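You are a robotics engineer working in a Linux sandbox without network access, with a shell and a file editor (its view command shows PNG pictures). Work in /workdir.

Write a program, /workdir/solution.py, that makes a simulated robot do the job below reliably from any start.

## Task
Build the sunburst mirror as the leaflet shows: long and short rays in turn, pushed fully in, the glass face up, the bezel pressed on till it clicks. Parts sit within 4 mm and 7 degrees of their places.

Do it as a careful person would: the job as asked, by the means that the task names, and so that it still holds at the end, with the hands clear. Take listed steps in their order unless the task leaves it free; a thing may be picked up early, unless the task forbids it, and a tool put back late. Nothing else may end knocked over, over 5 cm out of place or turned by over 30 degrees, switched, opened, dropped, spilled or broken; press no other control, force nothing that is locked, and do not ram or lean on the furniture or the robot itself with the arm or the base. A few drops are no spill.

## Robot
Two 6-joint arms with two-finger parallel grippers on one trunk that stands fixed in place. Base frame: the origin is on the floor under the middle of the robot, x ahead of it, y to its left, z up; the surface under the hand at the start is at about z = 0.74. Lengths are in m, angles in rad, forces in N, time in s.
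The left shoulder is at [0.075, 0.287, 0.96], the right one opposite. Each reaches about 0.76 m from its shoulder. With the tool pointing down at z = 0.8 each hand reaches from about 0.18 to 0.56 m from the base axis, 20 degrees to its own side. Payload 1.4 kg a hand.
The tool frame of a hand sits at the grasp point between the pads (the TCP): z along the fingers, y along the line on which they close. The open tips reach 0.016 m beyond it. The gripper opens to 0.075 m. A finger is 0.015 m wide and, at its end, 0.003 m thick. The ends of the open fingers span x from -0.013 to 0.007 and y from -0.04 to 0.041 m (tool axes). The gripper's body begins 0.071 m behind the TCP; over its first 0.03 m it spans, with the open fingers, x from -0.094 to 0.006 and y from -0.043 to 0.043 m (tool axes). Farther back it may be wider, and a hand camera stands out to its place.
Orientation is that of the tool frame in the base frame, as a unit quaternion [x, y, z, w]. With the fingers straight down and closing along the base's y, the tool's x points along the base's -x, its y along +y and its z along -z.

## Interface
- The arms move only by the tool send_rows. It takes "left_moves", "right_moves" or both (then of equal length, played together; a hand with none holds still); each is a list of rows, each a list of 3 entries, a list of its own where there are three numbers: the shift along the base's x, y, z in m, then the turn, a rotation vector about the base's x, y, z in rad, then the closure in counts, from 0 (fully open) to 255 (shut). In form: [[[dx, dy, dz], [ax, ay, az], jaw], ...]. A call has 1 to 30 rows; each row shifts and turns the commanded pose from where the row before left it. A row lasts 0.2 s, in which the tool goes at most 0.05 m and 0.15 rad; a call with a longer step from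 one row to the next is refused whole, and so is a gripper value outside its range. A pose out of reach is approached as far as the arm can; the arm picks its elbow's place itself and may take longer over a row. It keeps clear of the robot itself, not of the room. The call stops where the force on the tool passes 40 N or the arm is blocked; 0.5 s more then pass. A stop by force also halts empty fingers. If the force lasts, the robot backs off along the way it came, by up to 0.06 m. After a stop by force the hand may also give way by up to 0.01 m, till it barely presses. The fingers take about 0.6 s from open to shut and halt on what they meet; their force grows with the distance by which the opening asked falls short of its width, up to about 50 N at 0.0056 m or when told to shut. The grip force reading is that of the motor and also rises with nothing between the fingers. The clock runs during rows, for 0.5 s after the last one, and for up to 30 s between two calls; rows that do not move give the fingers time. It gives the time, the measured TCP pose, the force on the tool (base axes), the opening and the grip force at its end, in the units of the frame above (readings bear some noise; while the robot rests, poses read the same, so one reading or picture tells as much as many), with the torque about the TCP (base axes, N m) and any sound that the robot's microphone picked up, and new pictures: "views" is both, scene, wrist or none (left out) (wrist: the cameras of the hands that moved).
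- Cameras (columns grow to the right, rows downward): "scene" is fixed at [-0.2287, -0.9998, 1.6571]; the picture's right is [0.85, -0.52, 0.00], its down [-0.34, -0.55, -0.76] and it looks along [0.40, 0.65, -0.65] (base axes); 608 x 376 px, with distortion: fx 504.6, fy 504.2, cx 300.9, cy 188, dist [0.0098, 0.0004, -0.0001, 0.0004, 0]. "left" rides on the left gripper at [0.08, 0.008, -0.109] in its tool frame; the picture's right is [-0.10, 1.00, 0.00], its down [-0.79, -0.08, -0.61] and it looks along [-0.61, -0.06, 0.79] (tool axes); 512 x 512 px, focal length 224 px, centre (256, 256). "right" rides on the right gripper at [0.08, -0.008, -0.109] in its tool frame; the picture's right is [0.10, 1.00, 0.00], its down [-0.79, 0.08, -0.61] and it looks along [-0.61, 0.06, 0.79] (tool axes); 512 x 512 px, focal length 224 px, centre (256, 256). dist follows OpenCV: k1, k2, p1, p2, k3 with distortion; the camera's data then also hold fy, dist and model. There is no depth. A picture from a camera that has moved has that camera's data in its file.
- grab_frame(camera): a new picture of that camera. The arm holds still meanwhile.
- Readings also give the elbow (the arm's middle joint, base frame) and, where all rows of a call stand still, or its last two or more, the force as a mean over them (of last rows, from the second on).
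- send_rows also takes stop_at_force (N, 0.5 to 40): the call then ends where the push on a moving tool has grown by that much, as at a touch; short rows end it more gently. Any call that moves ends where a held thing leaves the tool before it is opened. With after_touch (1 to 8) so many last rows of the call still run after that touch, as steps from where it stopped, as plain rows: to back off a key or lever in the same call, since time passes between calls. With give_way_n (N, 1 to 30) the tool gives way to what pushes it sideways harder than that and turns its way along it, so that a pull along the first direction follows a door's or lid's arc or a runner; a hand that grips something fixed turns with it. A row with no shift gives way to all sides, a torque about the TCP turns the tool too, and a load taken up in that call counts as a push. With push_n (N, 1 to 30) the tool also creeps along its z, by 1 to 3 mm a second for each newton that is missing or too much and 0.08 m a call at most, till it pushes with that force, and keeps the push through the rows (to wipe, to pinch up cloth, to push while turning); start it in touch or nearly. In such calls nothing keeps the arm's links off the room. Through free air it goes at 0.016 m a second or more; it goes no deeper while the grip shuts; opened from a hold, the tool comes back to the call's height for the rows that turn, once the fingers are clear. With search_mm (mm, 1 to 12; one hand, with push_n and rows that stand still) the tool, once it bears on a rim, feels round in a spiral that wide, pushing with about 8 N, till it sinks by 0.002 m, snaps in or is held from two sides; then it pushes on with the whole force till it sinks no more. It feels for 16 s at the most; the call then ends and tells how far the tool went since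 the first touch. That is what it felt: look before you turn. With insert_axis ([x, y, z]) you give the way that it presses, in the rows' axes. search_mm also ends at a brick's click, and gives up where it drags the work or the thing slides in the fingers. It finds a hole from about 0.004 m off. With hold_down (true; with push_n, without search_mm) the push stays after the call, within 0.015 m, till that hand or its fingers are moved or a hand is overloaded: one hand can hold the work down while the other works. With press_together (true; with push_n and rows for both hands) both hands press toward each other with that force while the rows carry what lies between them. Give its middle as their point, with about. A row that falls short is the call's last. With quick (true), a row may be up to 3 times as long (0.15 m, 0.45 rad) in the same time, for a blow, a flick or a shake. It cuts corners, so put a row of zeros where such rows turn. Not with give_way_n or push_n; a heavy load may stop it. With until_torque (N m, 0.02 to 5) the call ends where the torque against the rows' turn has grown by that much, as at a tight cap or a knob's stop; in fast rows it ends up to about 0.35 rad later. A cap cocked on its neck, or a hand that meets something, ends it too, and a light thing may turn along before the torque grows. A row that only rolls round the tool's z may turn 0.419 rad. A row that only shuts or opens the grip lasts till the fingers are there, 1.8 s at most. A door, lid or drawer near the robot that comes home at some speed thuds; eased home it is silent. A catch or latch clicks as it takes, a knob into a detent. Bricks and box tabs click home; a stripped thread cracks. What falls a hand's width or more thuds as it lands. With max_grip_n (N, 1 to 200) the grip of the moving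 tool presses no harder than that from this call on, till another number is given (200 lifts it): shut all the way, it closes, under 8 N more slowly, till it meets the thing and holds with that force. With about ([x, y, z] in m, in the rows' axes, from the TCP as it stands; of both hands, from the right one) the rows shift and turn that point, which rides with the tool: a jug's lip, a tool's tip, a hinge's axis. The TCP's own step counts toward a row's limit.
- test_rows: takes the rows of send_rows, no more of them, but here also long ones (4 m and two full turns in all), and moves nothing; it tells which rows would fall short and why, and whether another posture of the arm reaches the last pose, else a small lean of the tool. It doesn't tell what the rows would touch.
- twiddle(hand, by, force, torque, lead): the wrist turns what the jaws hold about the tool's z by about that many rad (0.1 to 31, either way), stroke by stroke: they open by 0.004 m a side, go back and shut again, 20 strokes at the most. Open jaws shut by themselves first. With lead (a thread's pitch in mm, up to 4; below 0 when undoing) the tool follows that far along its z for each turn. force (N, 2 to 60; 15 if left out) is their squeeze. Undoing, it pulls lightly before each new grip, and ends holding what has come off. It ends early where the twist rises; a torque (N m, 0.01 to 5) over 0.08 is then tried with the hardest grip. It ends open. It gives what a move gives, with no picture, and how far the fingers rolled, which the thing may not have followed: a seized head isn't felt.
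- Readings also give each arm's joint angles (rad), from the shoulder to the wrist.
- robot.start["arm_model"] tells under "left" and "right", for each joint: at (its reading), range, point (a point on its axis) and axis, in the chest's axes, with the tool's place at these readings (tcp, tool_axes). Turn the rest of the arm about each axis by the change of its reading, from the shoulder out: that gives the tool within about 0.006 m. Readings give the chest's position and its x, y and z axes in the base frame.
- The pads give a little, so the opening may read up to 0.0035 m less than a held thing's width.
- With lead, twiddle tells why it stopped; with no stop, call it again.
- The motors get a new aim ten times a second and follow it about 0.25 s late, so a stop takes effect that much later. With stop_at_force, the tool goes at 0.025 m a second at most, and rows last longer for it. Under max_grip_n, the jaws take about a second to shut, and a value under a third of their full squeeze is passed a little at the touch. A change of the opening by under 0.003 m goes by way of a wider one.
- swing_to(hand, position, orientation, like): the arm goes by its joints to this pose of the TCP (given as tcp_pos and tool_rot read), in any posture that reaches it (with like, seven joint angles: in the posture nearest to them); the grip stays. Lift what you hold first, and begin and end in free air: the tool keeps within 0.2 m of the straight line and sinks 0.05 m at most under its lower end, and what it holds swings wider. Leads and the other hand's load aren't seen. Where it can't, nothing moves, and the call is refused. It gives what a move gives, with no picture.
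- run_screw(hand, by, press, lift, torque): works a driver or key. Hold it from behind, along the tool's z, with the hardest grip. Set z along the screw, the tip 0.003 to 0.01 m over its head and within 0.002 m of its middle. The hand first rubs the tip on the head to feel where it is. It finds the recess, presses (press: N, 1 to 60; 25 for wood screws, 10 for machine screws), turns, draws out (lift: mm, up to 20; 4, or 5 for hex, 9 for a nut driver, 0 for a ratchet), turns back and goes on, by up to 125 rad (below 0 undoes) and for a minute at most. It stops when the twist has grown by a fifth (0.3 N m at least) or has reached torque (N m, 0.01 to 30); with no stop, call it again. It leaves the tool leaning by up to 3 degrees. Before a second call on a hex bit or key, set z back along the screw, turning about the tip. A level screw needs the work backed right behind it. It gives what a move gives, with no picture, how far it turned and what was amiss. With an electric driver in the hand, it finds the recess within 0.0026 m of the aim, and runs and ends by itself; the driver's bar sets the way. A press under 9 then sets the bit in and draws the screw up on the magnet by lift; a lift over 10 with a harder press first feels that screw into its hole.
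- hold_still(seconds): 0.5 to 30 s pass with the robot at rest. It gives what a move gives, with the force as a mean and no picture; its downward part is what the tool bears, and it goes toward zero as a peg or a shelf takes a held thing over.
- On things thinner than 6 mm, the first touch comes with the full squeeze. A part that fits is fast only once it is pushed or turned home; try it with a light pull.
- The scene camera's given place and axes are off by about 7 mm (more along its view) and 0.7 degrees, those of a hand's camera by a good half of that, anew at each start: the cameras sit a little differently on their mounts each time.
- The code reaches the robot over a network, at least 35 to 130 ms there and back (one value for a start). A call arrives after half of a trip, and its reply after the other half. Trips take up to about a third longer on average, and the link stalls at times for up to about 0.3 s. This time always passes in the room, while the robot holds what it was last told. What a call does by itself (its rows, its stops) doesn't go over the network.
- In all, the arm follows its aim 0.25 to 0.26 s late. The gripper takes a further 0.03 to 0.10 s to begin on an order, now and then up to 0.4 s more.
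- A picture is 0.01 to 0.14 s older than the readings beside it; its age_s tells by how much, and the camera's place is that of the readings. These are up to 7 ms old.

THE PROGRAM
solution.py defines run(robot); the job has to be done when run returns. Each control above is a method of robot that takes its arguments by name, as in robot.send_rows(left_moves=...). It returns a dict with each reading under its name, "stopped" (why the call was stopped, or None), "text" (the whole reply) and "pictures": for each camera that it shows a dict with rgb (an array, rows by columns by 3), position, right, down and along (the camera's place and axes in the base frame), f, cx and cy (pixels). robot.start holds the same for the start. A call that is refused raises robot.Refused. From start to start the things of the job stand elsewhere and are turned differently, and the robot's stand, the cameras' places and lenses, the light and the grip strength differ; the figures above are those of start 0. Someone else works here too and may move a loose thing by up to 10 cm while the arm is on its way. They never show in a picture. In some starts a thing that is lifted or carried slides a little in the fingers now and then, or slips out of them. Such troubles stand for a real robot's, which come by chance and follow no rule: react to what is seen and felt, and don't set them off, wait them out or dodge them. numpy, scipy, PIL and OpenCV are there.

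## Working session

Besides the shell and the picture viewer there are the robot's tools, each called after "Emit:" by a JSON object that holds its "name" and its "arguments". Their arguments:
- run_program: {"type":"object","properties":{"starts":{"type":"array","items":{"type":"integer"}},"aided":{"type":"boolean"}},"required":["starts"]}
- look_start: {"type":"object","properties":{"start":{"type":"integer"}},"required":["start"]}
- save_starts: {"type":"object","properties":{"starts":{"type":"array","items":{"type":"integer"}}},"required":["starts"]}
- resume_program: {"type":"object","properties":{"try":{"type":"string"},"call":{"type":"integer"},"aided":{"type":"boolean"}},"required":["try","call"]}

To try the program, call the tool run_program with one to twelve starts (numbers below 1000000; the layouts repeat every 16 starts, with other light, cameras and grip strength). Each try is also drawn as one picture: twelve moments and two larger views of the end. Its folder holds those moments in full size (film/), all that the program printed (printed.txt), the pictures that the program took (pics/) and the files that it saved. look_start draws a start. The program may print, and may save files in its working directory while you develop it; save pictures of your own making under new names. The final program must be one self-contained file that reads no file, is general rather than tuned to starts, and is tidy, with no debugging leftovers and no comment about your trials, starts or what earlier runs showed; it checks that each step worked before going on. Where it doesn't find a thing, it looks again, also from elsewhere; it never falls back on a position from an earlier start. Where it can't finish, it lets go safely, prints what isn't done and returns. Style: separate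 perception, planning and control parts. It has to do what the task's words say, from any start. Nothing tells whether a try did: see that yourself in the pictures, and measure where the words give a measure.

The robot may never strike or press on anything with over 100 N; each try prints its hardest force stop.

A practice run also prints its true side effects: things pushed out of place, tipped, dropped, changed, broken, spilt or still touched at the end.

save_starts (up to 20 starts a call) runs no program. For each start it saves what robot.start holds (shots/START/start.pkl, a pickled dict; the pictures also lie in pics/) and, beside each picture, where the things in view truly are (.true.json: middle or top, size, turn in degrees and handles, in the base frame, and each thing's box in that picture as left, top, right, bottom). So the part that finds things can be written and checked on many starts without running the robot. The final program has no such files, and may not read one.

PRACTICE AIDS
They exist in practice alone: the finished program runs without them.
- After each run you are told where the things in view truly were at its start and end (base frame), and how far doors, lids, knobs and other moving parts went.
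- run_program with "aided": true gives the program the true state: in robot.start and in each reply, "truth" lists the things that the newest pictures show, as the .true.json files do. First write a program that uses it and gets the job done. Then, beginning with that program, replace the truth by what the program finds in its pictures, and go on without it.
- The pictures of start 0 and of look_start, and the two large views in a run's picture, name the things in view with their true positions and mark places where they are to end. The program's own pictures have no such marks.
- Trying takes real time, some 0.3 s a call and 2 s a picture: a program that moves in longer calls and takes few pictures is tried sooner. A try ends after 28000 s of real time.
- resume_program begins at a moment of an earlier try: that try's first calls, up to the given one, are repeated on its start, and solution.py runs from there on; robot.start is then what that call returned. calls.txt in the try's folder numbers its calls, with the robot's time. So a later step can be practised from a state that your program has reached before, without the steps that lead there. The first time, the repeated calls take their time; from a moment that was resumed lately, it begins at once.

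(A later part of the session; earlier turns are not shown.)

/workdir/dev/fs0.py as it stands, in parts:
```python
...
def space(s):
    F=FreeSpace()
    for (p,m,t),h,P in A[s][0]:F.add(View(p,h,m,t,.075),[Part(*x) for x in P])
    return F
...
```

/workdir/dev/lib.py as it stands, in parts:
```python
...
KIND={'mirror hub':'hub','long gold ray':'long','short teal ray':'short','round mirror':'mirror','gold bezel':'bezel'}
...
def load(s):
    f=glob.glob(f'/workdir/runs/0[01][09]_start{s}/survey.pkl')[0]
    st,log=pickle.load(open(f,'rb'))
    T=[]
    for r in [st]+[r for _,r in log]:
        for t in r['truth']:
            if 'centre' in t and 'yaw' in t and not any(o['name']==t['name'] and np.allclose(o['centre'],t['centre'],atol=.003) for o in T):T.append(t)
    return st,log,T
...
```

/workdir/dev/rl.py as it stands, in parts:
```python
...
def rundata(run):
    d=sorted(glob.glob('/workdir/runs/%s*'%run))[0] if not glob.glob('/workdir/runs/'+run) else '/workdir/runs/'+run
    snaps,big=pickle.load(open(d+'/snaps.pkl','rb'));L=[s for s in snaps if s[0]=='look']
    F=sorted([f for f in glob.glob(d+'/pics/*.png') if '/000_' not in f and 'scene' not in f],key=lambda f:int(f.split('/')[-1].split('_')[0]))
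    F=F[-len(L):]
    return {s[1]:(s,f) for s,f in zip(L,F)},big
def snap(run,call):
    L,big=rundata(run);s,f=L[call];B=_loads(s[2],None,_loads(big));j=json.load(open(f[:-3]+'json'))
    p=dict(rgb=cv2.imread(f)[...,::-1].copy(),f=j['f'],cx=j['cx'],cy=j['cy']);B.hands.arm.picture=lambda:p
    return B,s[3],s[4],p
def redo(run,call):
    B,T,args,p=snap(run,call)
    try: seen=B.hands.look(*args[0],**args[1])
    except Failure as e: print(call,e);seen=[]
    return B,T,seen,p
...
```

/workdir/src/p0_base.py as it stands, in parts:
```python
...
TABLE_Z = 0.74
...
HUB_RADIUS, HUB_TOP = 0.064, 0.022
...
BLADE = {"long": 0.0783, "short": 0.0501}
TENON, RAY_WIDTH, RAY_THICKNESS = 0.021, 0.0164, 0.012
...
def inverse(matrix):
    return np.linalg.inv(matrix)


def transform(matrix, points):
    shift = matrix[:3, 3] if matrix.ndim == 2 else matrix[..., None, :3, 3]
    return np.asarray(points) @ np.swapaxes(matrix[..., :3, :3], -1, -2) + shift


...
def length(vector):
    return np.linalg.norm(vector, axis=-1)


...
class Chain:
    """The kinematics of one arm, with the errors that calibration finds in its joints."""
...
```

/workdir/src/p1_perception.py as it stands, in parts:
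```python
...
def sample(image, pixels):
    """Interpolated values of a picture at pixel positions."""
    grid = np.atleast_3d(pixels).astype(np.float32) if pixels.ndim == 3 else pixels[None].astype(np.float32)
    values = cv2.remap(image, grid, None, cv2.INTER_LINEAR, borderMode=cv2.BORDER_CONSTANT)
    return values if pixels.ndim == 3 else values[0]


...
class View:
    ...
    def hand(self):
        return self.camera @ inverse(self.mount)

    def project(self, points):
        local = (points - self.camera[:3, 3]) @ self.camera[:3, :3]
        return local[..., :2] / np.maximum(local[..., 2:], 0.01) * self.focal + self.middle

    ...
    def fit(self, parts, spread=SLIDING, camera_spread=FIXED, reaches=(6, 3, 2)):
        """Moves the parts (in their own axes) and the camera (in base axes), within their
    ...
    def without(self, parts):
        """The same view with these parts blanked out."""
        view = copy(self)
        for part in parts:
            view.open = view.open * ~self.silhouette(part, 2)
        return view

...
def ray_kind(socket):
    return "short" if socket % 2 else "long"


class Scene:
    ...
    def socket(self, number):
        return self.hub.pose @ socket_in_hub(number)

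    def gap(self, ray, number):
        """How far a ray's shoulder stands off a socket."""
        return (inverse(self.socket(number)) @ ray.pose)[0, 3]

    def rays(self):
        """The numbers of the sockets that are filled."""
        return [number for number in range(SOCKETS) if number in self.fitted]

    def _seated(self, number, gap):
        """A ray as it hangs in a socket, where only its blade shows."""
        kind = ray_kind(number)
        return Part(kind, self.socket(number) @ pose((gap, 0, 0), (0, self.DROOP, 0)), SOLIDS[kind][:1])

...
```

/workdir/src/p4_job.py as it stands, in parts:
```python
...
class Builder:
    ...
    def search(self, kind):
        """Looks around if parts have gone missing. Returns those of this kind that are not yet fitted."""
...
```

View /workdir/dev/m.jpg

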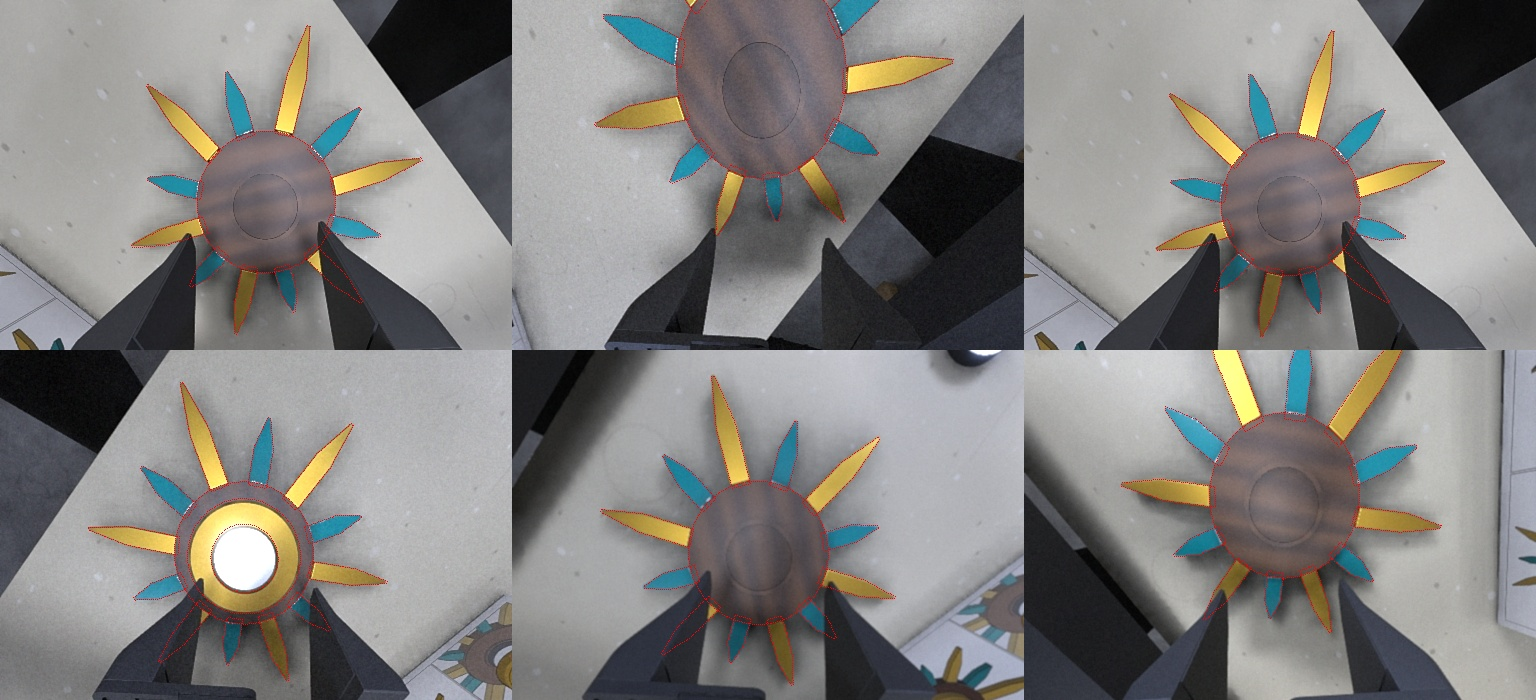

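```bash
cd /workdir; cat dev/t_ins.py | cut -c1-260; grep -l "snap\|click" runs/0[12]*/printed.txt runs/0[12]*/log.txt runs/0[012]*/calls.txt 2>/dev/null; for r in 019 020 021 022 023 024; do echo $r; tail -n 12 runs/$r*/log.txt 2>/dev/null| cut -c1-160 | tail -4; done
```

```text
def main(robot):
    arms,parts=survey(robot);a=arms['left'];b=arms['right'];hub=nearest(parts,'hub',np.zeros(2));g=study(a,hub)
    k=round((np.radians(65)-hub.yaw)/SOCKET_STEP);tip=np.eye(4)
    sock=lambda:hub.pose@pose(turn=(0,0,k*SOCKET_STEP))@pose((HUB_RADIUS,0,SOCKET_Z))
    def rep(tag,v=None):
        v=v or look(a);s=hubfit(a,v,hub,g,False);log(tag,rel(sock(),a.here@tip),tr(a,'gold',a.here[:2,3]),tr(a,'hub'))
    C=level_pose(hub.xy,HUB_TOP,-.7);v=a.go(raised(C,.03),look=True);log(hubfit(a,v,hub,g));C=level_pose(hub.xy,HUB_TOP,-.7)
    a.go(raised(C,-.004),speed=.05,free=False);log('down',rel(C,a.here));a.jaw(0);log('collar',a.width,rel(C,a.here));rep('collar')
    a.go(pose((0,.02,0))@a.here@pose(turn=(0,0,.52)),speed=.05,free=False);log(a.width);rep('twisted');k-=1
    a.go(raised(a.here,.010),speed=.03,free=False);log(a.width,a.force);rep('lifted');a.go(raised(a.here,-.011),speed=.03,free=False)
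    a.jaw(.075);a.go(raised(a.here,.05),speed=.06);rep('end');k=round((np.radians(65)-hub.yaw)/SOCKET_STEP)
    ray=nearest(parts,'long',np.array([.49,.15]));a.go(raised(ray.pose@GRIP,.1))
    held=pick(a,ray)
    v=a.go(raised(a.here,.04),sock()@pose((.03,0,.035))@inverse(held),look=True);hubfit(a,v,hub,g,False)
    a.go(sock()@pose((.03,0,-.008))@inverse(held),speed=.05,free=False);a.jaw(.024)
    v=a.jaw(0,look=True);r=v.hand@held;ray.pose=level_pose(r[:2,3],.006,yaw_of(r));v.fit([ray]);held=inverse(v.hand)@ray.pose;log('regrip',rel(v.hand,ray.pose),ray.support)
    tip=held@pose((-TENON,0,0));tol=np.array([.003,.0004,.0004,.04,.03,.03]);rep('start',v)
    for dy,dz in ((0,0),(0,1),(0,-1),(0,2),(0,-2),(1.2,0),(-1.2,0),(2.2,0),(-2.2,0),(0,0)):
        T=lambda x,z=1.5:sock()@pose((x,dy/1e3,(dz+z)/1e3))
        v=a.go(T(.012,0)@inverse(tip),T(.005)@inverse(tip),speed=.03,look=True);hubfit(a,v,hub,g,False)
        trim(a,tip,T(.002),tol,6);e=rel(sock(),a.here@tip)[:3]
        J=a.chain.jacobian(a.angles);lev=(a.here@tip-a.here)[:3,3];M=sock()[:3,:3].T@(J[:3]+np.cross(J[3:].T,lev).T);W=np.array([1,.05,.05,.5,2,2]);Pi=W[:,None]*np.linalg.pinv(M*W)
        pts=[(-2,dy,dz+1.5)]+[(-2-.4*i,dy+(1,1,-1,-1)[i%4]*1.,dz+1.5-3*i/20) for i in range(21)]+[(-11,dy,dz)]
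        a.follow([a.angles+Pi@(p-e)/1e3 for p in np.array(pts)],free=False)
        rep(f'{dy},{dz} {e}')
    a.go(sock()@pose((-.005,0,0))@inverse(held),speed=.03,free=False);rep('in')
    a.jaw(.024);tip=pose((-.018,0,0))@tip;held=pose((-.018,0,0))@held;a.go(sock()@inverse(held),speed=.04);a.jaw(0)
    u=sock()[:3,0];ph=yaw_of(sock())
    try:
        H=twisted(level_pose(hub.xy-u[:2]*.078,0.002,ph-np.pi/2),np.r_[0,0,0,np.cross(u,[0,0,1])*.25])
        b.opening=0;b.go(pose(-u*.02)@raised(H,.06),raised(H,.015));b.go(H,speed=.04,free=False);b.follow([b.angles],force=(0,0,-28),free=False);log('holder',b.force,rel(H,b.here));rep('held')
        for f in (2,4,8,14,20):
            a.follow([a.angles],force=-u*f,free=False,look=True);log(a.force);rep('push%d'%f,a.view())
    except Failure as e: log(e)
    a.follow([a.angles],free=False);b.go(raised(b.here,.06),P(b,.27,.36,.17,0,0));rep('free')
    a.go(pose(u*.008)@a.here,speed=.03,free=False);rep('pulled')
    a.go(sock()@pose((-.004,0,0))@inverse(held),speed=.03,free=False);rep('back')
    h0=a.here;a.go(*[hub.pose@pose(turn=(0,0,-t))@inverse(hub.pose)@h0 for t in np.radians([10,20,30,40])],speed=.06,free=False);rep('turned')
    a.jaw(.026);a.go(raised(a.here,.05),speed=.06);rep('up')
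runs/024_start3/log.txt
019
up [21.1 -0.2 19.1 -0.1 -0.7 -0.6] [-0.1  0.3 -0.8] ([0.352, 0.023, 0.746], 64.0, 0)
  hub [290.8 -88. ] 4.84 like 0.84 sup 1.00 [ 0.1  0.  -3.4  0.2 -0.4  0. ] ([0.302, -0.083, 0.752], -25.0, 0)
regrip [ 0.2  0.9  0.5  0.  -0.1  0.2] [0.1 0.4 0.3] ([0.35, 0.024, 0.746], 66.0, 1)
KEYS {'right hand out of reach, approached as far as the arm can': "row 26 (row 26: the arm would meet the robot's body; short by 0.034 m and 0.052 rad)"}
020
the right arm stopped: right hand out of reach, approached as far as the arm can
free [-19.4  -0.2   1.3  -0.1  -0.3   0.7] dz -4.2 like 0.84 ([0.399, 0.037, 0.752], 60.0, 1) ([0.352, -0.042, 0.753], -92.0, 0)
pulled [-15.5   0.1   1.3  -0.1  -0.3  -0.2] dz -4.2 like 0.84 ([0.401, 0.041, 0.752], 60.0, 1) ([0.351, -0.042, 0.753], -91.0, 0)
back [-19.4  -0.2   0.7  -0.2  -0.3   0.9] dz -3.6 like 0.84 ([0.399, 0.035, 0.752], 60.0, 0) ([0.351, -0.044, 0.752], -92.0, 0)
021
pulled [-24.1   0.7   2.8  -0.5   2.3  -0.3] ([0.396, 0.07, 0.75], 60.0, 4) ([0.35, -0.011, 0.755], -59.0, 2)
back [-24.5   0.2   1.3  -0.1   0.6  -0.7] ([0.397, 0.07, 0.75], 61.0, 2) ([0.352, -0.011, 0.753], -58.0, 0)
turned [-24.7   0.    0.6  -0.4   0.   -1. ] ([0.441, 0.022, 0.75], 22.0, 2) ([0.355, -0.012, 0.752], -98.0, 0)
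up [-27.2   3.7  48.   -0.4   0.   -0.9] ([0.441, 0.022, 0.75], 22.0, 2) ([0.355, -0.012, 0.752], -98.0, 0)
022
15 parts
  level 1 [ 0.5 -0.1 -1.1 -0.  -0.2 -0. ]
023
20 [-0.3  0.3 17. ] [ 2.7 -1.7  6.1 -0.5 -0.6 -0. ] ([0.311, -0.063, 0.776], -92.0, 2) ([0.312, -0.063, 0.752], -25.0, 0)
26 [-0.2  0.5 23.6] [ 2.  -2.   5.4 -0.5 -0.5 -0. ] ([0.311, -0.063, 0.776], -92.0, 2) ([0.312, -0.063, 0.752], -25.0, 0)
32 [-0.5  0.4 29.1] [-0.6 -2.6  3.2 -0.8 -0.1  0.1] ([0.311, -0.063, 0.776], -92.0, 2) ([0.312, -0.063, 0.752], -25.0, 0)
([0.314, -0.063, 0.771], -80.0, 3) ([0.311, -0.063, 0.777], -92.0, 2) ([0.312, -0.063, 0.752], -25.0, 0)
024
32 [-0.1 -0.3 28.1] [-1.7 -0.2 -3.1] ([0.314, -0.063, 0.775], -93.0, 0)
free [ 0.8  0.1 19.1  2.6 -0.5] 0.96 ([0.314, -0.063, 0.775], -93.0, 0) ([0.314, -0.063, 0.752], -25.0, 0)
free [ 1.2  1.6 21.3  1.2 -0. ] 0.93 ([0.314, -0.063, 0.775], -93.0, 0) ([0.314, -0.063, 0.752], -25.0, 0)
([0.314, -0.063, 0.769], -61.0, 0)
```

```bash
cd /workdir; python3 - <<'E'
import cv2,glob,json,numpy as np
best=[]
for f in glob.glob('runs/034_start41/pics/*.png')[:0]: pass
im=cv2.imread('shots/9/pics/'+[f.split('/')[-1] for f in glob.glob('shots/9/pics/*left.png')][0])
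fs=sorted(glob.glob('runs/034_start41/pics/*.png'))[3:9]
cv2.imwrite('dev/m.jpg',np.vstack([np.hstack([cv2.imread(f)[:380] for f in fs[i:i+3]]) for i in (0,3)]))
E
```

```text
(no output)
```

View /workdir/dev/m.jpg

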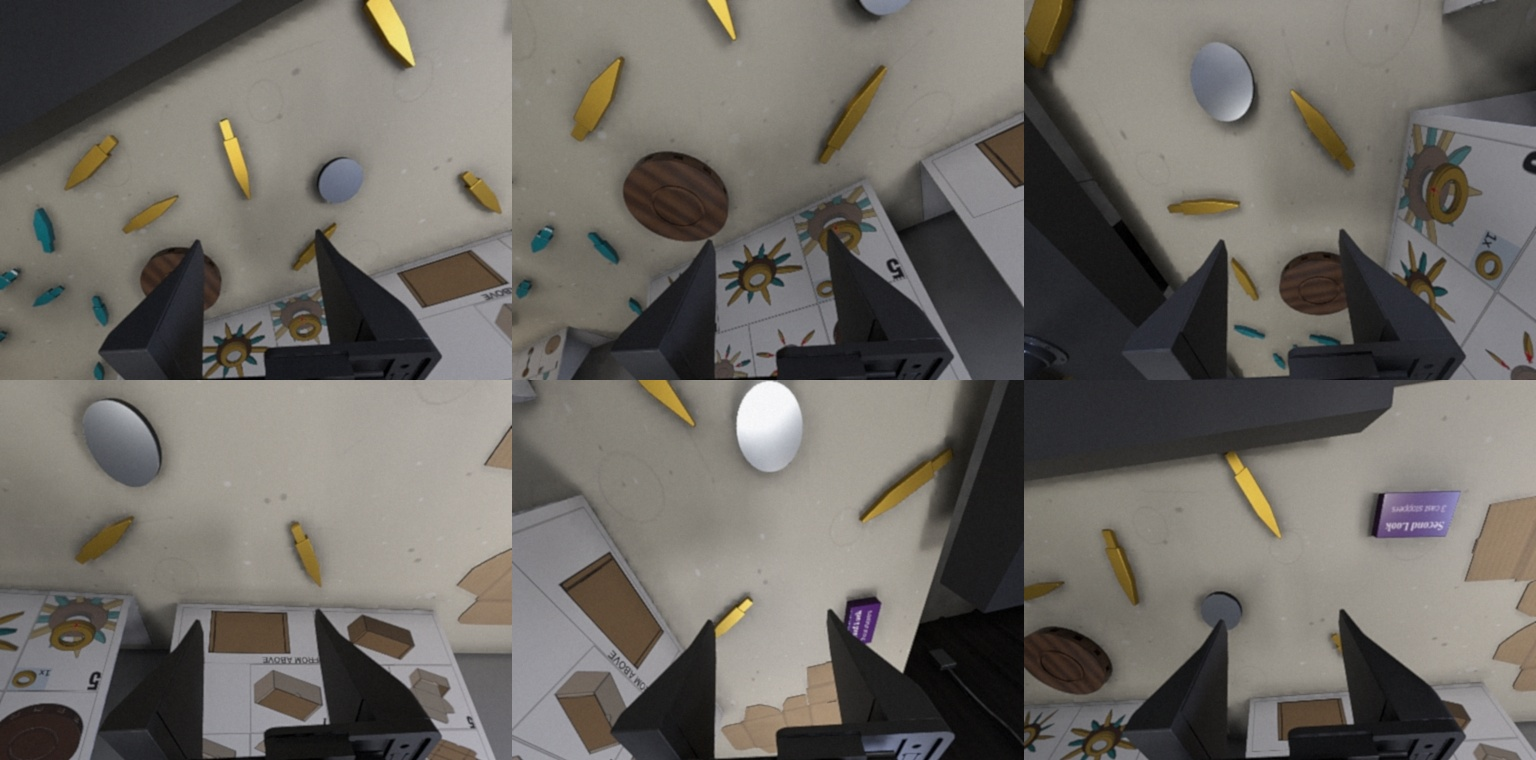

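```bash
cd /workdir; for r in 020 021; do echo $r; grep -A22 "^in " runs/$r*/log.txt | cut -c1-150; done
```

```text
020
in [-19.4  -0.1   0.8  -0.2  -0.2   0.8] dz -4.3 like 0.84 ([0.399, 0.038, 0.751], 60.0, 1) ([0.352, -0.042, 0.752], -91.0, 0)
KEYS {'right hand out of reach, approached as far as the arm can': "row 3 (row 3: the arm would meet the robot's body; short by 0.004 m and 0.017 rad)
the right arm stopped: right hand out of reach, approached as far as the arm can
free [-19.4  -0.2   1.3  -0.1  -0.3   0.7] dz -4.2 like 0.84 ([0.399, 0.037, 0.752], 60.0, 1) ([0.352, -0.042, 0.753], -92.0, 0)
pulled [-15.5   0.1   1.3  -0.1  -0.3  -0.2] dz -4.2 like 0.84 ([0.401, 0.041, 0.752], 60.0, 1) ([0.351, -0.042, 0.753], -91.0, 0)
back [-19.4  -0.2   0.7  -0.2  -0.3   0.9] dz -3.6 like 0.84 ([0.399, 0.035, 0.752], 60.0, 0) ([0.351, -0.044, 0.752], -92.0, 0)
021
in [-20.1  -0.1   1.5  -0.3  -0.2   0.8] ([0.406, 0.081, 0.751], 63.0, 0) ([0.364, -0.002, 0.752], -58.0, 0)
holder [-0.9 -0.7 25.5] [ -1.  -10.   -2.6  -2.   -0.    0.1]
held [-24.5   0.7   0.8  -0.3  -0.2  -0.8] ([0.405, 0.081, 0.75], 62.0, 2) ([0.362, -0.001, 0.753], -57.0, 0)
[ 1.5 -0.3  0.1]
push2 [-24.5   0.7   1.2  -0.3  -0.   -0.9] ([0.405, 0.081, 0.75], 62.0, 2) ([0.362, -0.001, 0.753], -57.0, 0)
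[ 2.  -0.4 -0.4]
push4 [-24.2   1.    4.7  -0.4   1.7  -0.4] ([0.4, 0.072, 0.751], 61.0, 4) ([0.356, -0.01, 0.756], -58.0, 1)
[ 4.2  3.5 -1.8]
push8 [-23.9   1.3   7.6  -0.4   3.1  -0.1] ([0.395, 0.065, 0.753], 61.0, 5) ([0.351, -0.016, 0.76], -59.0, 3)
[ 8.2  8.9 -1.8]
push14 [-23.9   1.6   7.4  -0.5   3.5  -0.2] ([0.395, 0.065, 0.752], 61.0, 5) ([0.35, -0.016, 0.759], -58.0, 3)
[10.8 14.2 -1.6]
push20 [-23.9   1.4   8.3  -1.    3.8   0.2] ([0.395, 0.064, 0.752], 60.0, 5) ([0.351, -0.016, 0.759], -59.0, 3)
free [-24.    0.7   3.8  -0.5   2.6  -0.3] ([0.393, 0.064, 0.75], 60.0, 5) ([0.348, -0.017, 0.756], -59.0, 2)
pulled [-24.1   0.7   2.8  -0.5   2.3  -0.3] ([0.396, 0.07, 0.75], 60.0, 4) ([0.35, -0.011, 0.755], -59.0, 2)
back [-24.5   0.2   1.3  -0.1   0.6  -0.7] ([0.397, 0.07, 0.75], 61.0, 2) ([0.352, -0.011, 0.753], -58.0, 0)
turned [-24.7   0.    0.6  -0.4   0.   -1. ] ([0.441, 0.022, 0.75], 22.0, 2) ([0.355, -0.012, 0.752], -98.0, 0)
up [-27.2   3.7  48.   -0.4   0.   -0.9] ([0.441, 0.022, 0.75], 22.0, 2) ([0.355, -0.012, 0.752], -98.0, 0)
```

```bash
cd /workdir/dev; cat > q5.py <<'E'
from rl import *
R=[]
for run in sys.argv[2:]:
  L,_=rundata(run)
  for n in L:
    if n<300 or n>700: continue
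    B,T,args,p=snap(run,n);sc=B.scene
    if B.hands.arm.hand[2,3]<TABLE_Z+.035 or length(sc.hub.xy-B.hands.arm.hand[:2,3])>.22: continue
    B,T,seen,p=redo(run,n);sc=B.scene;v=B.hands.view
    th=[t for t in T if t['name']=='mirror hub']
    if sc.hub not in seen or not th: continue
    h=np.array(th[0]['centre'][:2]);v=v.without([B.hands.arm.held] if B.hands.arm.held else [])
    for k in sc.rays():
        t=[t for t in T if KIND.get(t['name'])==ray_kind(k) and length(t['centre'][:2]-h-(sc.fitted[k].xy-sc.hub.xy))<.02]
        if not t: continue
        tg=(length(t[0]['centre'][:2]-h)-HUB_RADIUS-(BLADE[ray_kind(k)]-TENON)/2)
        eye=transform(inverse(sc.socket(k)),v.camera[:3,3]);row=[k%2,*eye]
        for vv in (v.without([sc.hub]),v):
            g=sc._seated(k,0);vv.fit([g],np.array([0.01, 0.0003, 0, 0, 0, 0.03]));row+=[g.shown,g.support,(sc.gap(g,k)-tg)*1e3]
        ends=sample(v.open,v.project(transform(g.pose,[(0.002,0,.006),(BLADE[g.kind],0,0)])))
        R.append(row+list(ends))
pickle.dump(R,open(sys.argv[1],'wb'))
E
python3 q5.py /tmp/a.pkl 034_start32 034_start35 034_start37 & python3 q5.py /tmp/b.pkl 034_start41 034_start44 034_start47; wait
cat > q6.py <<'E'
import pickle,numpy as np
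R=np.array(pickle.load(open('/tmp/a.pkl','rb'))+pickle.load(open('/tmp/b.pkl','rb')));R=R[(R[:,4]>.55)&(R[:,5]>.6)&(R[:,11]>.9)]
for kind in (0,1):
 for lo,hi in ((-.3,-.09),(-.09,-.05),(-.05,-.02),(-.02,.01),(.01,.05),(.05,.12)):
  o=''
  for a,b in ((0,.05),(.05,.1),(.1,.2)):
    s=R[(R[:,0]==kind)&(R[:,1]>lo)&(R[:,1]<hi)&(abs(R[:,2])>=a)&(abs(R[:,2])<b)]
    o+=' | %3d %4.1f±%.1f %4.1f±%.1f'%(len(s),s[:,6].mean(),s[:,6].std(),s[:,9].mean(),s[:,9].std()) if len(s) else ' |'+' '*22
  print(kind,'%5.2f'%lo,o)
E
python3 q6.py
```

```text
0 -0.30  |  94 -1.8±1.3 -1.8±1.9 |  61 -1.9±2.4 -1.4±3.2 |  35 -1.0±1.4 -0.5±2.3
0 -0.09  | 150 -0.1±1.3  2.9±1.7 |  76 -0.7±1.0  2.2±2.5 |   8  0.3±0.9  2.7±1.6
0 -0.05  |  88 -0.5±0.8  2.2±1.0 |  74 -0.4±1.0  1.3±0.7 |  12 -0.1±1.0  1.3±0.5
0 -0.02  |  11 -0.0±1.6 -0.5±1.5 |  59  0.5±0.9  0.5±0.8 |   9 -0.3±0.5 -0.3±0.8
0  0.01  |   1 -3.3±0.0 -2.5±0.0 |                       |  16  0.1±0.4 -0.1±0.4
0  0.05  |  15 -1.0±1.2 -1.7±0.7 |  13  0.6±0.5  0.1±0.5 |  19  1.1±0.6  0.2±0.6
1 -0.30  |  42 -1.6±0.8 -1.6±0.9 |   7 -0.9±0.7  0.9±5.3 |  27 -1.1±1.1 -0.9±1.6
1 -0.09  | 177 -0.3±0.8  2.5±2.3 |  58 -2.5±1.1  1.0±4.2 |   2  0.1±0.2  1.4±0.8
1 -0.05  |  25 -0.6±0.6  2.2±2.1 |  30 -2.9±2.2  0.7±1.5 |   9  0.2±0.2  0.8±0.7
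1 -0.02  |  19 -1.0±1.1 -0.2±0.5 |  17 -2.5±1.5  0.2±0.7 |  15  0.6±0.6  0.4±0.5
1  0.01  |  11  0.6±0.9  0.7±0.8 |                       |  17  0.5±0.5  0.2±0.5
1  0.05  |  12 -2.1±0.6 -1.8±0.8 |  10 -3.0±2.0 -1.7±1.2 |  17  0.6±0.9  0.3±0.9
```

```bash
cd /workdir/dev; python3 - <<'E'
import json,glob,collections
c=collections.Counter()
for f in glob.glob('/workdir/shots/*/pics/*.true.json'):
    for t in json.load(open(f))['things']:
        if 'tilt' in t: c[t['name'],t['tilt']]+=1
print(c)
E
./v 034_start47 172 186 | cut -c1-150; ./v 034_start41 52 64 | cut -c1-150;  ./v 034_start37 25 33 | cut -c1-150; python3 rl.py 034_start32 4 0.75 0,0,512,350 148 034_start37:65 034_start41:336 382 533 034_start44:531 034_start41:338 384
```

```text
Counter({('long gold ray', 0): 576, ('short teal ray', 0): 576, ('mirror hub', 0): 96, ('round mirror', 0): 96, ('gold bezel', 0): 96, ('leaflet', 0): 45, ('stopper pack', 0): 30, ('oak table top', 0): 21})
 176 344 look l z53.2 off(-5.1 0.4 -0.0) w75.1 hubmove[1.3 2.0]/0.0 err[-9 2]/0.5
 176 344 take long@[387 394]/-129 left c0.4 [18 0 -4][180 0 0] ->[453 87]/63
 178 349 look l z64.6 off(-0.1 -0.0 0.0) w50.0
 179 351 trim x0 [2.8 -0.9 -1.5] [0.2 -0.2 -0.1]
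 181 354 FAILURE the long ray is not in the fingers as it should be w=0.0
 181 354 recover
 181 354 let_go
 185 360 look l z111.3 off(-1.6 -0.0 0.1) w74.9
 185 360 fit_ray long
 185 360 take long@[450 328]/-123 left c0.5 [18 0 -4][180 0 0] ->[453 87]/63
 52 115 look l z53.9 off(-0.7 0.0 0.1) w15.9 hubmove[-3.2 1.3]/-0.4 err[-7 6]/0.3 sup0.94 slid[-2.3 -1.4 0.0] heldz53.5/T54 tilt0
 55 120 park long@[187 -24]/-75
 55 120 take long@[187 -24]/-75 left c7.4 [38 0 -2][ 0 -20 12] ->[272 333]/15
 58 126 look l z54.4 off(-2.0 0.2 0.5) w50.0 hubmove[1.2 1.8]/0.3 err[-5 7]/0.6
 59 128 trim x0 [0.3 -1.9 1.1] [0.0 -0.1 -0.4]
 61 131 recover
 61 131 let_go
 64 135 look l z104.3 off(-1.9 0.1 0.3) w75.1 hubmove[-0.9 -3.6]/-0.7 err[-6 4]/-0.1
 64 135 park long@[185 -25]/-75
 64 135 take long@[185 -25]/-75 right c8.5 [38 0 -2][180 20 -24] ->[448 -272]/-165
 26 60 study_hub
 29 71 look r z91.6 off(-2.0 0.1 -0.1) w75.0 hubmove[-0.3 -3.6]/0.0 err[-1 1]/1.0
 29 71 recover
 29 71 let_go
 31 73 look r z105.7 off(-2.7 0.0 0.1) w75.0 hubmove[-0.1 -0.1]/0.0 err[-1 1]/0.3
 31 73 study_hub
```

View /workdir/dev/m.jpg

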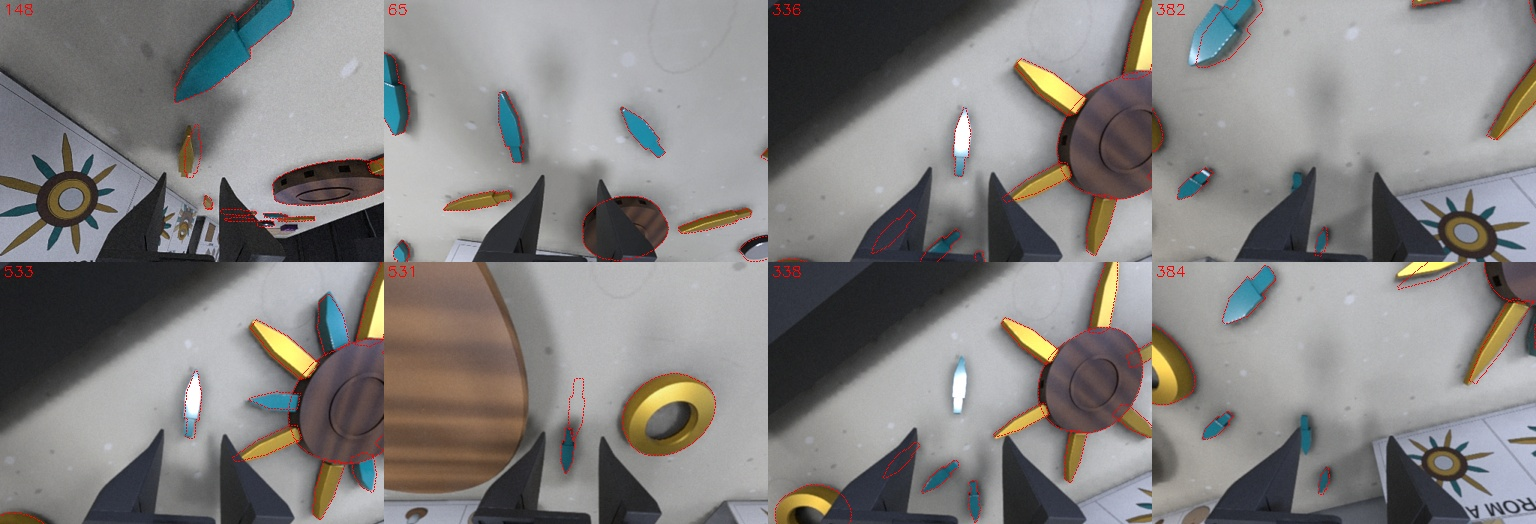

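```bash
cd /workdir/dev; ./v 034_start41 992 997 | cut -c1-170; cat > q7.py <<'E'
from pl0 import *
for s in range(16):
    st,log,T=load(s);sp=space(s)
    L=sorted({(t['centre'][0],t['centre'][1]) for t in T if t['name']=='leaflet'},key=lambda a:a[1])
    f=sp.free[0][:,np.abs(sp.cells[0,:,1])<.5];far=np.array([sp.cells[np.flatnonzero(c)[-1],0,0] for c in f.T if c.any()])
    print(s,'front %.3f'%sp.front,L,'d %.3f'%(np.mean([l[0] for l in L])-sp.front),np.percentile(far,[25,50,75,95])-np.mean([l[0] for l in L]))
print([t for t in T if t['name']=='leaflet'][0])
c=Chain(st,'left');print(transform(inverse(c.hand),c.points)*1e3)
E
python3 q7.py; cat > q8.py <<'E'
from rl import *
for run,n,x,y in(('034_start41',336,258,175),('034_start41',338,255,165)):
    B,T,seen,p=redo(run,n);v=B.hands.view
    print(p['rgb'][y,x-16:x+17:2].T);print(v.light[y,x-16:x+17:2])
for d in sorted(glob.glob('/workdir/runs/034*')):
    print(np.percentile([np.percentile(cv2.imread(f)[:230,:,1],90) for f in glob.glob(d+'/pics/*.png')[::4]],[0,50,100]))
E
python3 q8.py
```

```text
 992 1996 look l z49.7 off(-2.0 -0.1 0.2) w49.7 PARTS16 hubmove[-3.7 -2.6]/-0.5 err[-10 9]/0.7
 993 1998 trim x0 [-0.8 1.5 1.1] [0.2 0.2 -0.1]
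 996 2003 STOPPED stopped in row 10 (left hand): the arm was blocked (forearm on something outside); the commanded pose is now the measured one
 997 2004 FAILURE the left arm stopped: stopped in row 10 (left hand): the arm was blocked (forearm on something outside); the commanded pose is now the measured one w=15
 997 2004 recover
 997 2004 let_go
0 front 0.215 [(0.678, -0.047)] d 0.463 [-0.08 -0.08  0.01  0.05]
1 front 0.170 [(0.624, -0.67), (0.632, 0.099)] d 0.458 [-0.06 -0.06  0.04  0.05]
2 front 0.220 [(0.679, 0.08)] d 0.459 [-0.07 -0.07  0.03  0.05]
3 front 0.170 [(0.623, 0.039)] d 0.453 [-0.07 -0.07  0.03  0.06]
4 front 0.215 [(0.676, 0.022)] d 0.461 [-0.08 -0.07  0.02  0.05]
5 front 0.225 [] d nan [nan nan nan nan]
6 front 0.175 [(0.624, -0.67), (0.629, 0.08)] d 0.452 [-0.07 -0.06  0.04  0.06]
7 front 0.165 [(0.633, -0.072)] d 0.468 [-0.08 -0.07 -0.    0.05]
8 front 0.225 [(0.662, 0.11)] d 0.437 [-0.07 -0.06  0.05  0.07]
9 front 0.120 [(0.559, -0.005), (0.579, 0.48)] d 0.449 [-0.07 -0.06  0.04  0.07]
10 front 0.275 [(0.715, 0.019), (0.729, 0.58)] d 0.447 [-0.08 -0.06  0.    0.03]
11 front 0.185 [(0.615, -0.077)] d 0.430 [-0.06 -0.04  0.06  0.08]
12 front 0.275 [] d nan [nan nan nan nan]
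13 front 0.280 [(0.72, -0.012)] d 0.440 [-0.06 -0.05  0.    0.06]
14 front 0.165 [(0.629, -0.02)] d 0.464 [-0.07 -0.07  0.02  0.05]
15 front 0.265 [(0.733, 0.099)] d 0.468 [-0.08 -0.07  0.01  0.02]
{'name': 'leaflet', 'centre': [0.733, 0.099, 0.887], 'size': [0.42, 0.121, 0.295], 'yaw': -90.0, 'tilt': 0, 'foot_top_z': [0.74, 1.035]}
[[-246.26  168.52  -23.9 ]
 [-229.06  158.02   16.94]
 [-174.83  122.44  272.84]
 [  44.42   -1.18  256.28]
 [  79.45  -19.49  182.29]
 [  45.09   -0.03  146.98]]
[[119 115 110 102 192 250 252 252 252 250 251 253 252 251 174 125 128]
 [118 114 109 109 203 255 253 255 255 254 255 255 255 255 185 128 130]
 [110 106 101 103 203 255 255 255 255 253 255 255 254 255 184 122 119]]
[0.84 0.81 0.77 0.83 1.39 1.76 1.77 1.77 1.78 1.77 1.77 1.77 1.77 1.74 1.29 0.92 0.91]
[[127 122 119 112 206 253 255 255 253 254 255 254 187 122 128 132 138]
 [129 124 119 118 218 255 255 255 253 255 255 255 197 126 128 132 138]
 [117 113 110 113 218 255 255 255 253 254 255 255 197 120 119 121 127]]
[0.87 0.83 0.81 0.86 1.42 1.7  1.7  1.7  1.69 1.7  1.7  1.69 1.31 0.88 0.87 0.9  0.93]
[126. 150. 186.]
[124. 151. 166.]
[123. 170. 197.]
[ 56. 154. 227.]
[142. 185. 229.]
[135. 165. 195.]
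numpy/_core/fromnumeric.py:3860: RuntimeWarning: Mean of empty slice.
  return _methods._mean(a, axis=axis, dtype=dtype,
numpy/_core/_methods.py:144: RuntimeWarning: invalid value encountered in scalar divide
  ret = ret.dtype.type(ret / rcount)
```

```bash
cd /workdir; cat > dev/sl <<'E'
#!/usr/bin/env python3
import sys,glob,re,numpy as np
for d in sorted(glob.glob('/workdir/runs/%s*'%sys.argv[1])):
    o=[]
    for l in open(d+'/log.txt'):
        m=re.search(r'sup(\S+) slid\[(.*?)\].*heldz(\S+)/T(\S+) tilt(\S+)',l)
        if m:
            s=np.array(m[2].split(),float)
            if np.abs(s).max()>4 or abs(float(m[3])-float(m[4]))>4 or float(m[5])>5 or float(m[1])<.5: o.append('%s:%s[%s]z%s/%s,t%s'%(l.split()[0],*m.groups()))
    print(d[-7:],*o[:12])
E
chmod +x dev/sl; dev/sl 03[34]
```

```text
_start0
_start2 94:0.96[-0.5 -2.4 0.1]z53.4/57,t6 131:0.91[1.4 0.9 -0.2]z51.9/55,t7 236:0.94[-1.4 0.4 -0.5]z59.9/54,t1
start32 160:0.83[2.0 4.6 -1.0]z50.7/55,t5 709:0.85[-0.0 0.0 -0.0]z37.4/42,t3 711:0.84[-0.0 0.0 -0.0]z38.7/43,t3 715:0.86[-0.0 0.0 -0.0]z42.7/47,t2 719:0.84[-0.0 0.0 -0.0]z38.5/44,t2 723:0.86[-0.0 0.0 -0.0]z28.1/34,t3 726:0.85[-0.0 0.0 -0.0]z30.7/37,t3
start35 188:0.88[-0.7 -1.9 0.1]z52.4/57,t1 518:0.90[5.3 -2.4 0.2]z53.2/56,t0
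start37 496:0.57[-1.0 -1.7 0.2]z48.6/51,t10
start41 73:0.54[-12.4 0.1 0.1]z59.0/62,t20 255:0.95[-3.5 -2.2 0.2]z52.0/56,t8 555:0.87[1.4 -3.6 -0.1]z51.0/55,t7 657:0.81[0.0 0.0 0.0]z38.4/44,t3 661:0.82[0.0 0.0 0.0]z39.0/44,t3 663:0.82[0.0 0.0 0.0]z38.5/44,t3 666:0.81[0.0 0.0 0.0]z27.6/35,t4 670:0.81[0.0 0.0 0.0]z30.1/36,t4 708:0.32[-0.1 -0.6 0.0]z50.7/49,t5 720:0.27[-1.2 0.8 -0.0]z50.3/49,t1 725:1.00[3.9 1.0 0.0]z3.5/11,t1 854:0.94[4.6 2.3 -0.0]z53.2/49,t6
start44 447:0.91[-0.0 -0.3 -0.0]z48.4/53,t0 481:0.92[1.1 -0.3 -0.0]z47.7/53,t0 507:0.81[4.2 -6.7 0.3]z55.3/55,t9
start47 228:0.90[1.3 8.3 0.1]z56.7/58,t11 271:0.91[1.6 7.4 -0.2]z55.2/57,t11
```

```bash
cd /workdir; ls -la src; sed -n '/def inspect_rays/,$p' src/p4_job.py
```

```text
total 96
drwxr-xr-x 2 agent agent  4096 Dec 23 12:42 .
drwxr-xr-x 8 agent agent  4096 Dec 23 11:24 ..
-rw-r--r-- 1 agent agent  7175 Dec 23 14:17 p0_base.py
-rw-r--r-- 1 agent agent 31801 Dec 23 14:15 p1_perception.py
-rw-r--r-- 1 agent agent 15029 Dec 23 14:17 p2_planning.py
-rw-r--r-- 1 agent agent  7759 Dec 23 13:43 p3_control.py
-rw-r--r-- 1 agent agent 22152 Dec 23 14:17 p4_job.py
    def inspect_rays(self):
        """Measures all rays from above. Returns the sockets whose rays stand off."""
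        hands, scene = self.hands, self.scene
        gaps = {number: [] for number in scene.rays()}
        first = hands.arm.sign
        for sign, azimuth in ((first, 0.9), (first, -1.9), (-first, -1.9), (-first, 0.9), (-first, -0.5)):
            arm = hands.use("left" if sign > 0 else "right")
            leans = np.array([-0.4, -0.3, -0.2, -0.1, 0])
            views = [viewpoint(scene.hub.xy, sign * azimuth, 0.01, 0.235, lean, arm.mount) for lean in leans]
            with suppress(Failure):
                hands.travel(self.planner.best_pose(views, FULL_OPENING, sides=[arm.side], bias=3 * leans)[1], FULL_OPENING)
                hands.find(scene.hub)
                for number in scene.measure_rays(hands.view):
                    gaps[number].append(scene.gap(scene.fitted[number], number))
            if all(gaps.values()) and max(np.mean(found) for found in gaps.values()) < self.ALLOWED_GAP:
                break
        for number in gaps:
            if not gaps[number]:
                del scene.fitted[number]
        return [number for number, found in gaps.items() if found and np.mean(found) >= self.ALLOWED_GAP]

    def reseat_ray(self, number):
        ray = self.scene.fitted[number]
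        self.hands.take(ray, self.planner.move(ray, dict.fromkeys(SIDES, ([self.scene.socket(number)], [0]))))
        self.push_home(ray, number)

    def stack(self, kind, heights):
        """Fetches a round part and lowers it on to the middle of the hub, lining it up at these heights."""
        hands, scene = self.hands, self.scene
        part = self.search(kind)[-1]
        seats = [level_pose(scene.hub.xy, HUB_TOP, part.yaw + turn) for turn in np.arange(-3, 3, 0.5)]
        move = self.planner.move(part, dict.fromkeys(SIDES, (seats, np.zeros(len(seats)))))
        hands.take(part, move)
        hands.carry_over(move.target)
        arm, tolerance = hands.arm, (0.0007, 0.0007, 0.0012, 0.025, 0.025, 0.06)
        seat = pose((0, 0, HUB_TOP), (0, 0, yaw_of(move.target) - scene.hub.yaw))
        arm.move(scene.hub.pose @ raised(seat, heights[0] + 0.002) @ inverse(arm.in_hand), speed=0.04)
        for height in heights:
            hands.line_up(np.eye(4), raised(seat, height), tolerance)
        arm.trim(arm.in_hand, scene.hub.pose @ raised(seat, 0.001), tolerance)
        hands.release(0.006)
        scene.attach(part, kind)

    def fit_mirror(self):
        if "mirror" not in self.scene.fitted:
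            self.stack("mirror", [0.006])
        self.settle_mirror()

    def settle_mirror(self):
        """Jogs the mirror between loose fingers, two ways, so that it drops from the collar's rim into it."""
        hands, hub, mirror = self.hands, self.scene.hub, self.scene.fitted["mirror"]
        arm = hands.arm
        azimuth = np.arctan2(*(hub.xy - arm.chain.shoulder)[::-1])
        for turn in (-0.8, 0.8):
            hands.reach(mirror, pose((0, 0, 0.006), (0, 0, azimuth + turn - mirror.yaw)))
            arm.set_jaws(2 * MIRROR_RADIUS + 0.003)
            middle = level_pose(hub.xy, HUB_TOP + 0.006, azimuth + turn)
            arm.move(*[middle @ pose((0, aside, 0)) for aside in (0.006, -0.006, 0)], speed=0.02, free=False)
            arm.set_jaws(FULL_OPENING)
            mirror.pose = raised(hub.pose, HUB_TOP)

    def fit_bezel(self):
        hands, scene = self.hands, self.scene
        if "bezel" not in scene.fitted:
            self.stack("bezel", [0.018, 0.008])
        arm = hands.arm
        tops = [level_pose(scene.hub.xy, HUB_TOP + BEZEL_TOP, yaw) for yaw in np.arange(-3, 3, 0.25)]
        top = self.planner.best_pose(tops, FULL_OPENING, scene.assembly(), [arm.side])[1]
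        hands.travel(raised(top, 0.025), None)
        arm.set_jaws(0.066)
        hands.find(scene.hub)
        top = level_pose(scene.hub.xy, HUB_TOP + BEZEL_TOP, yaw_of(top))
        arm.move(raised(top, 0.012), top, speed=0.04, free=False)
        for force in (8, 15, 22, 29):
            arm.follow([arm.angles], force=(0, 0, -force))
            self.clicked = "snap" in arm.heard or "click" in arm.heard
            if self.clicked:
                break
        arm.move(raised(arm.hand, 0.04), speed=0.05)
        if not self.clicked:
            raise Failure("the bezel does not click")

    def undone(self):
        rays = SOCKETS - len(self.scene.rays())
        steps = {f"fitting {rays} of the rays": rays, "checking that the rays are fully in": not self.checked,
                 "laying the mirror in": "mirror" not in self.scene.fitted, "pressing the bezel on": not self.clicked}
        return [step for step, open_ in steps.items() if open_]


def run(robot):
    builder = Builder(robot)
    try:
        builder.build()
    except (Failure, robot.Refused) as failure:
        print(f"Stopped: {failure}.")
    for step in (builder.hands.let_go, builder.hands.rest):
        with suppress(Failure, robot.Refused):
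            step()
    print("Not done: " + "; ".join(builder.undone()) + "." if builder.undone() else "The sunburst mirror is built.")
```

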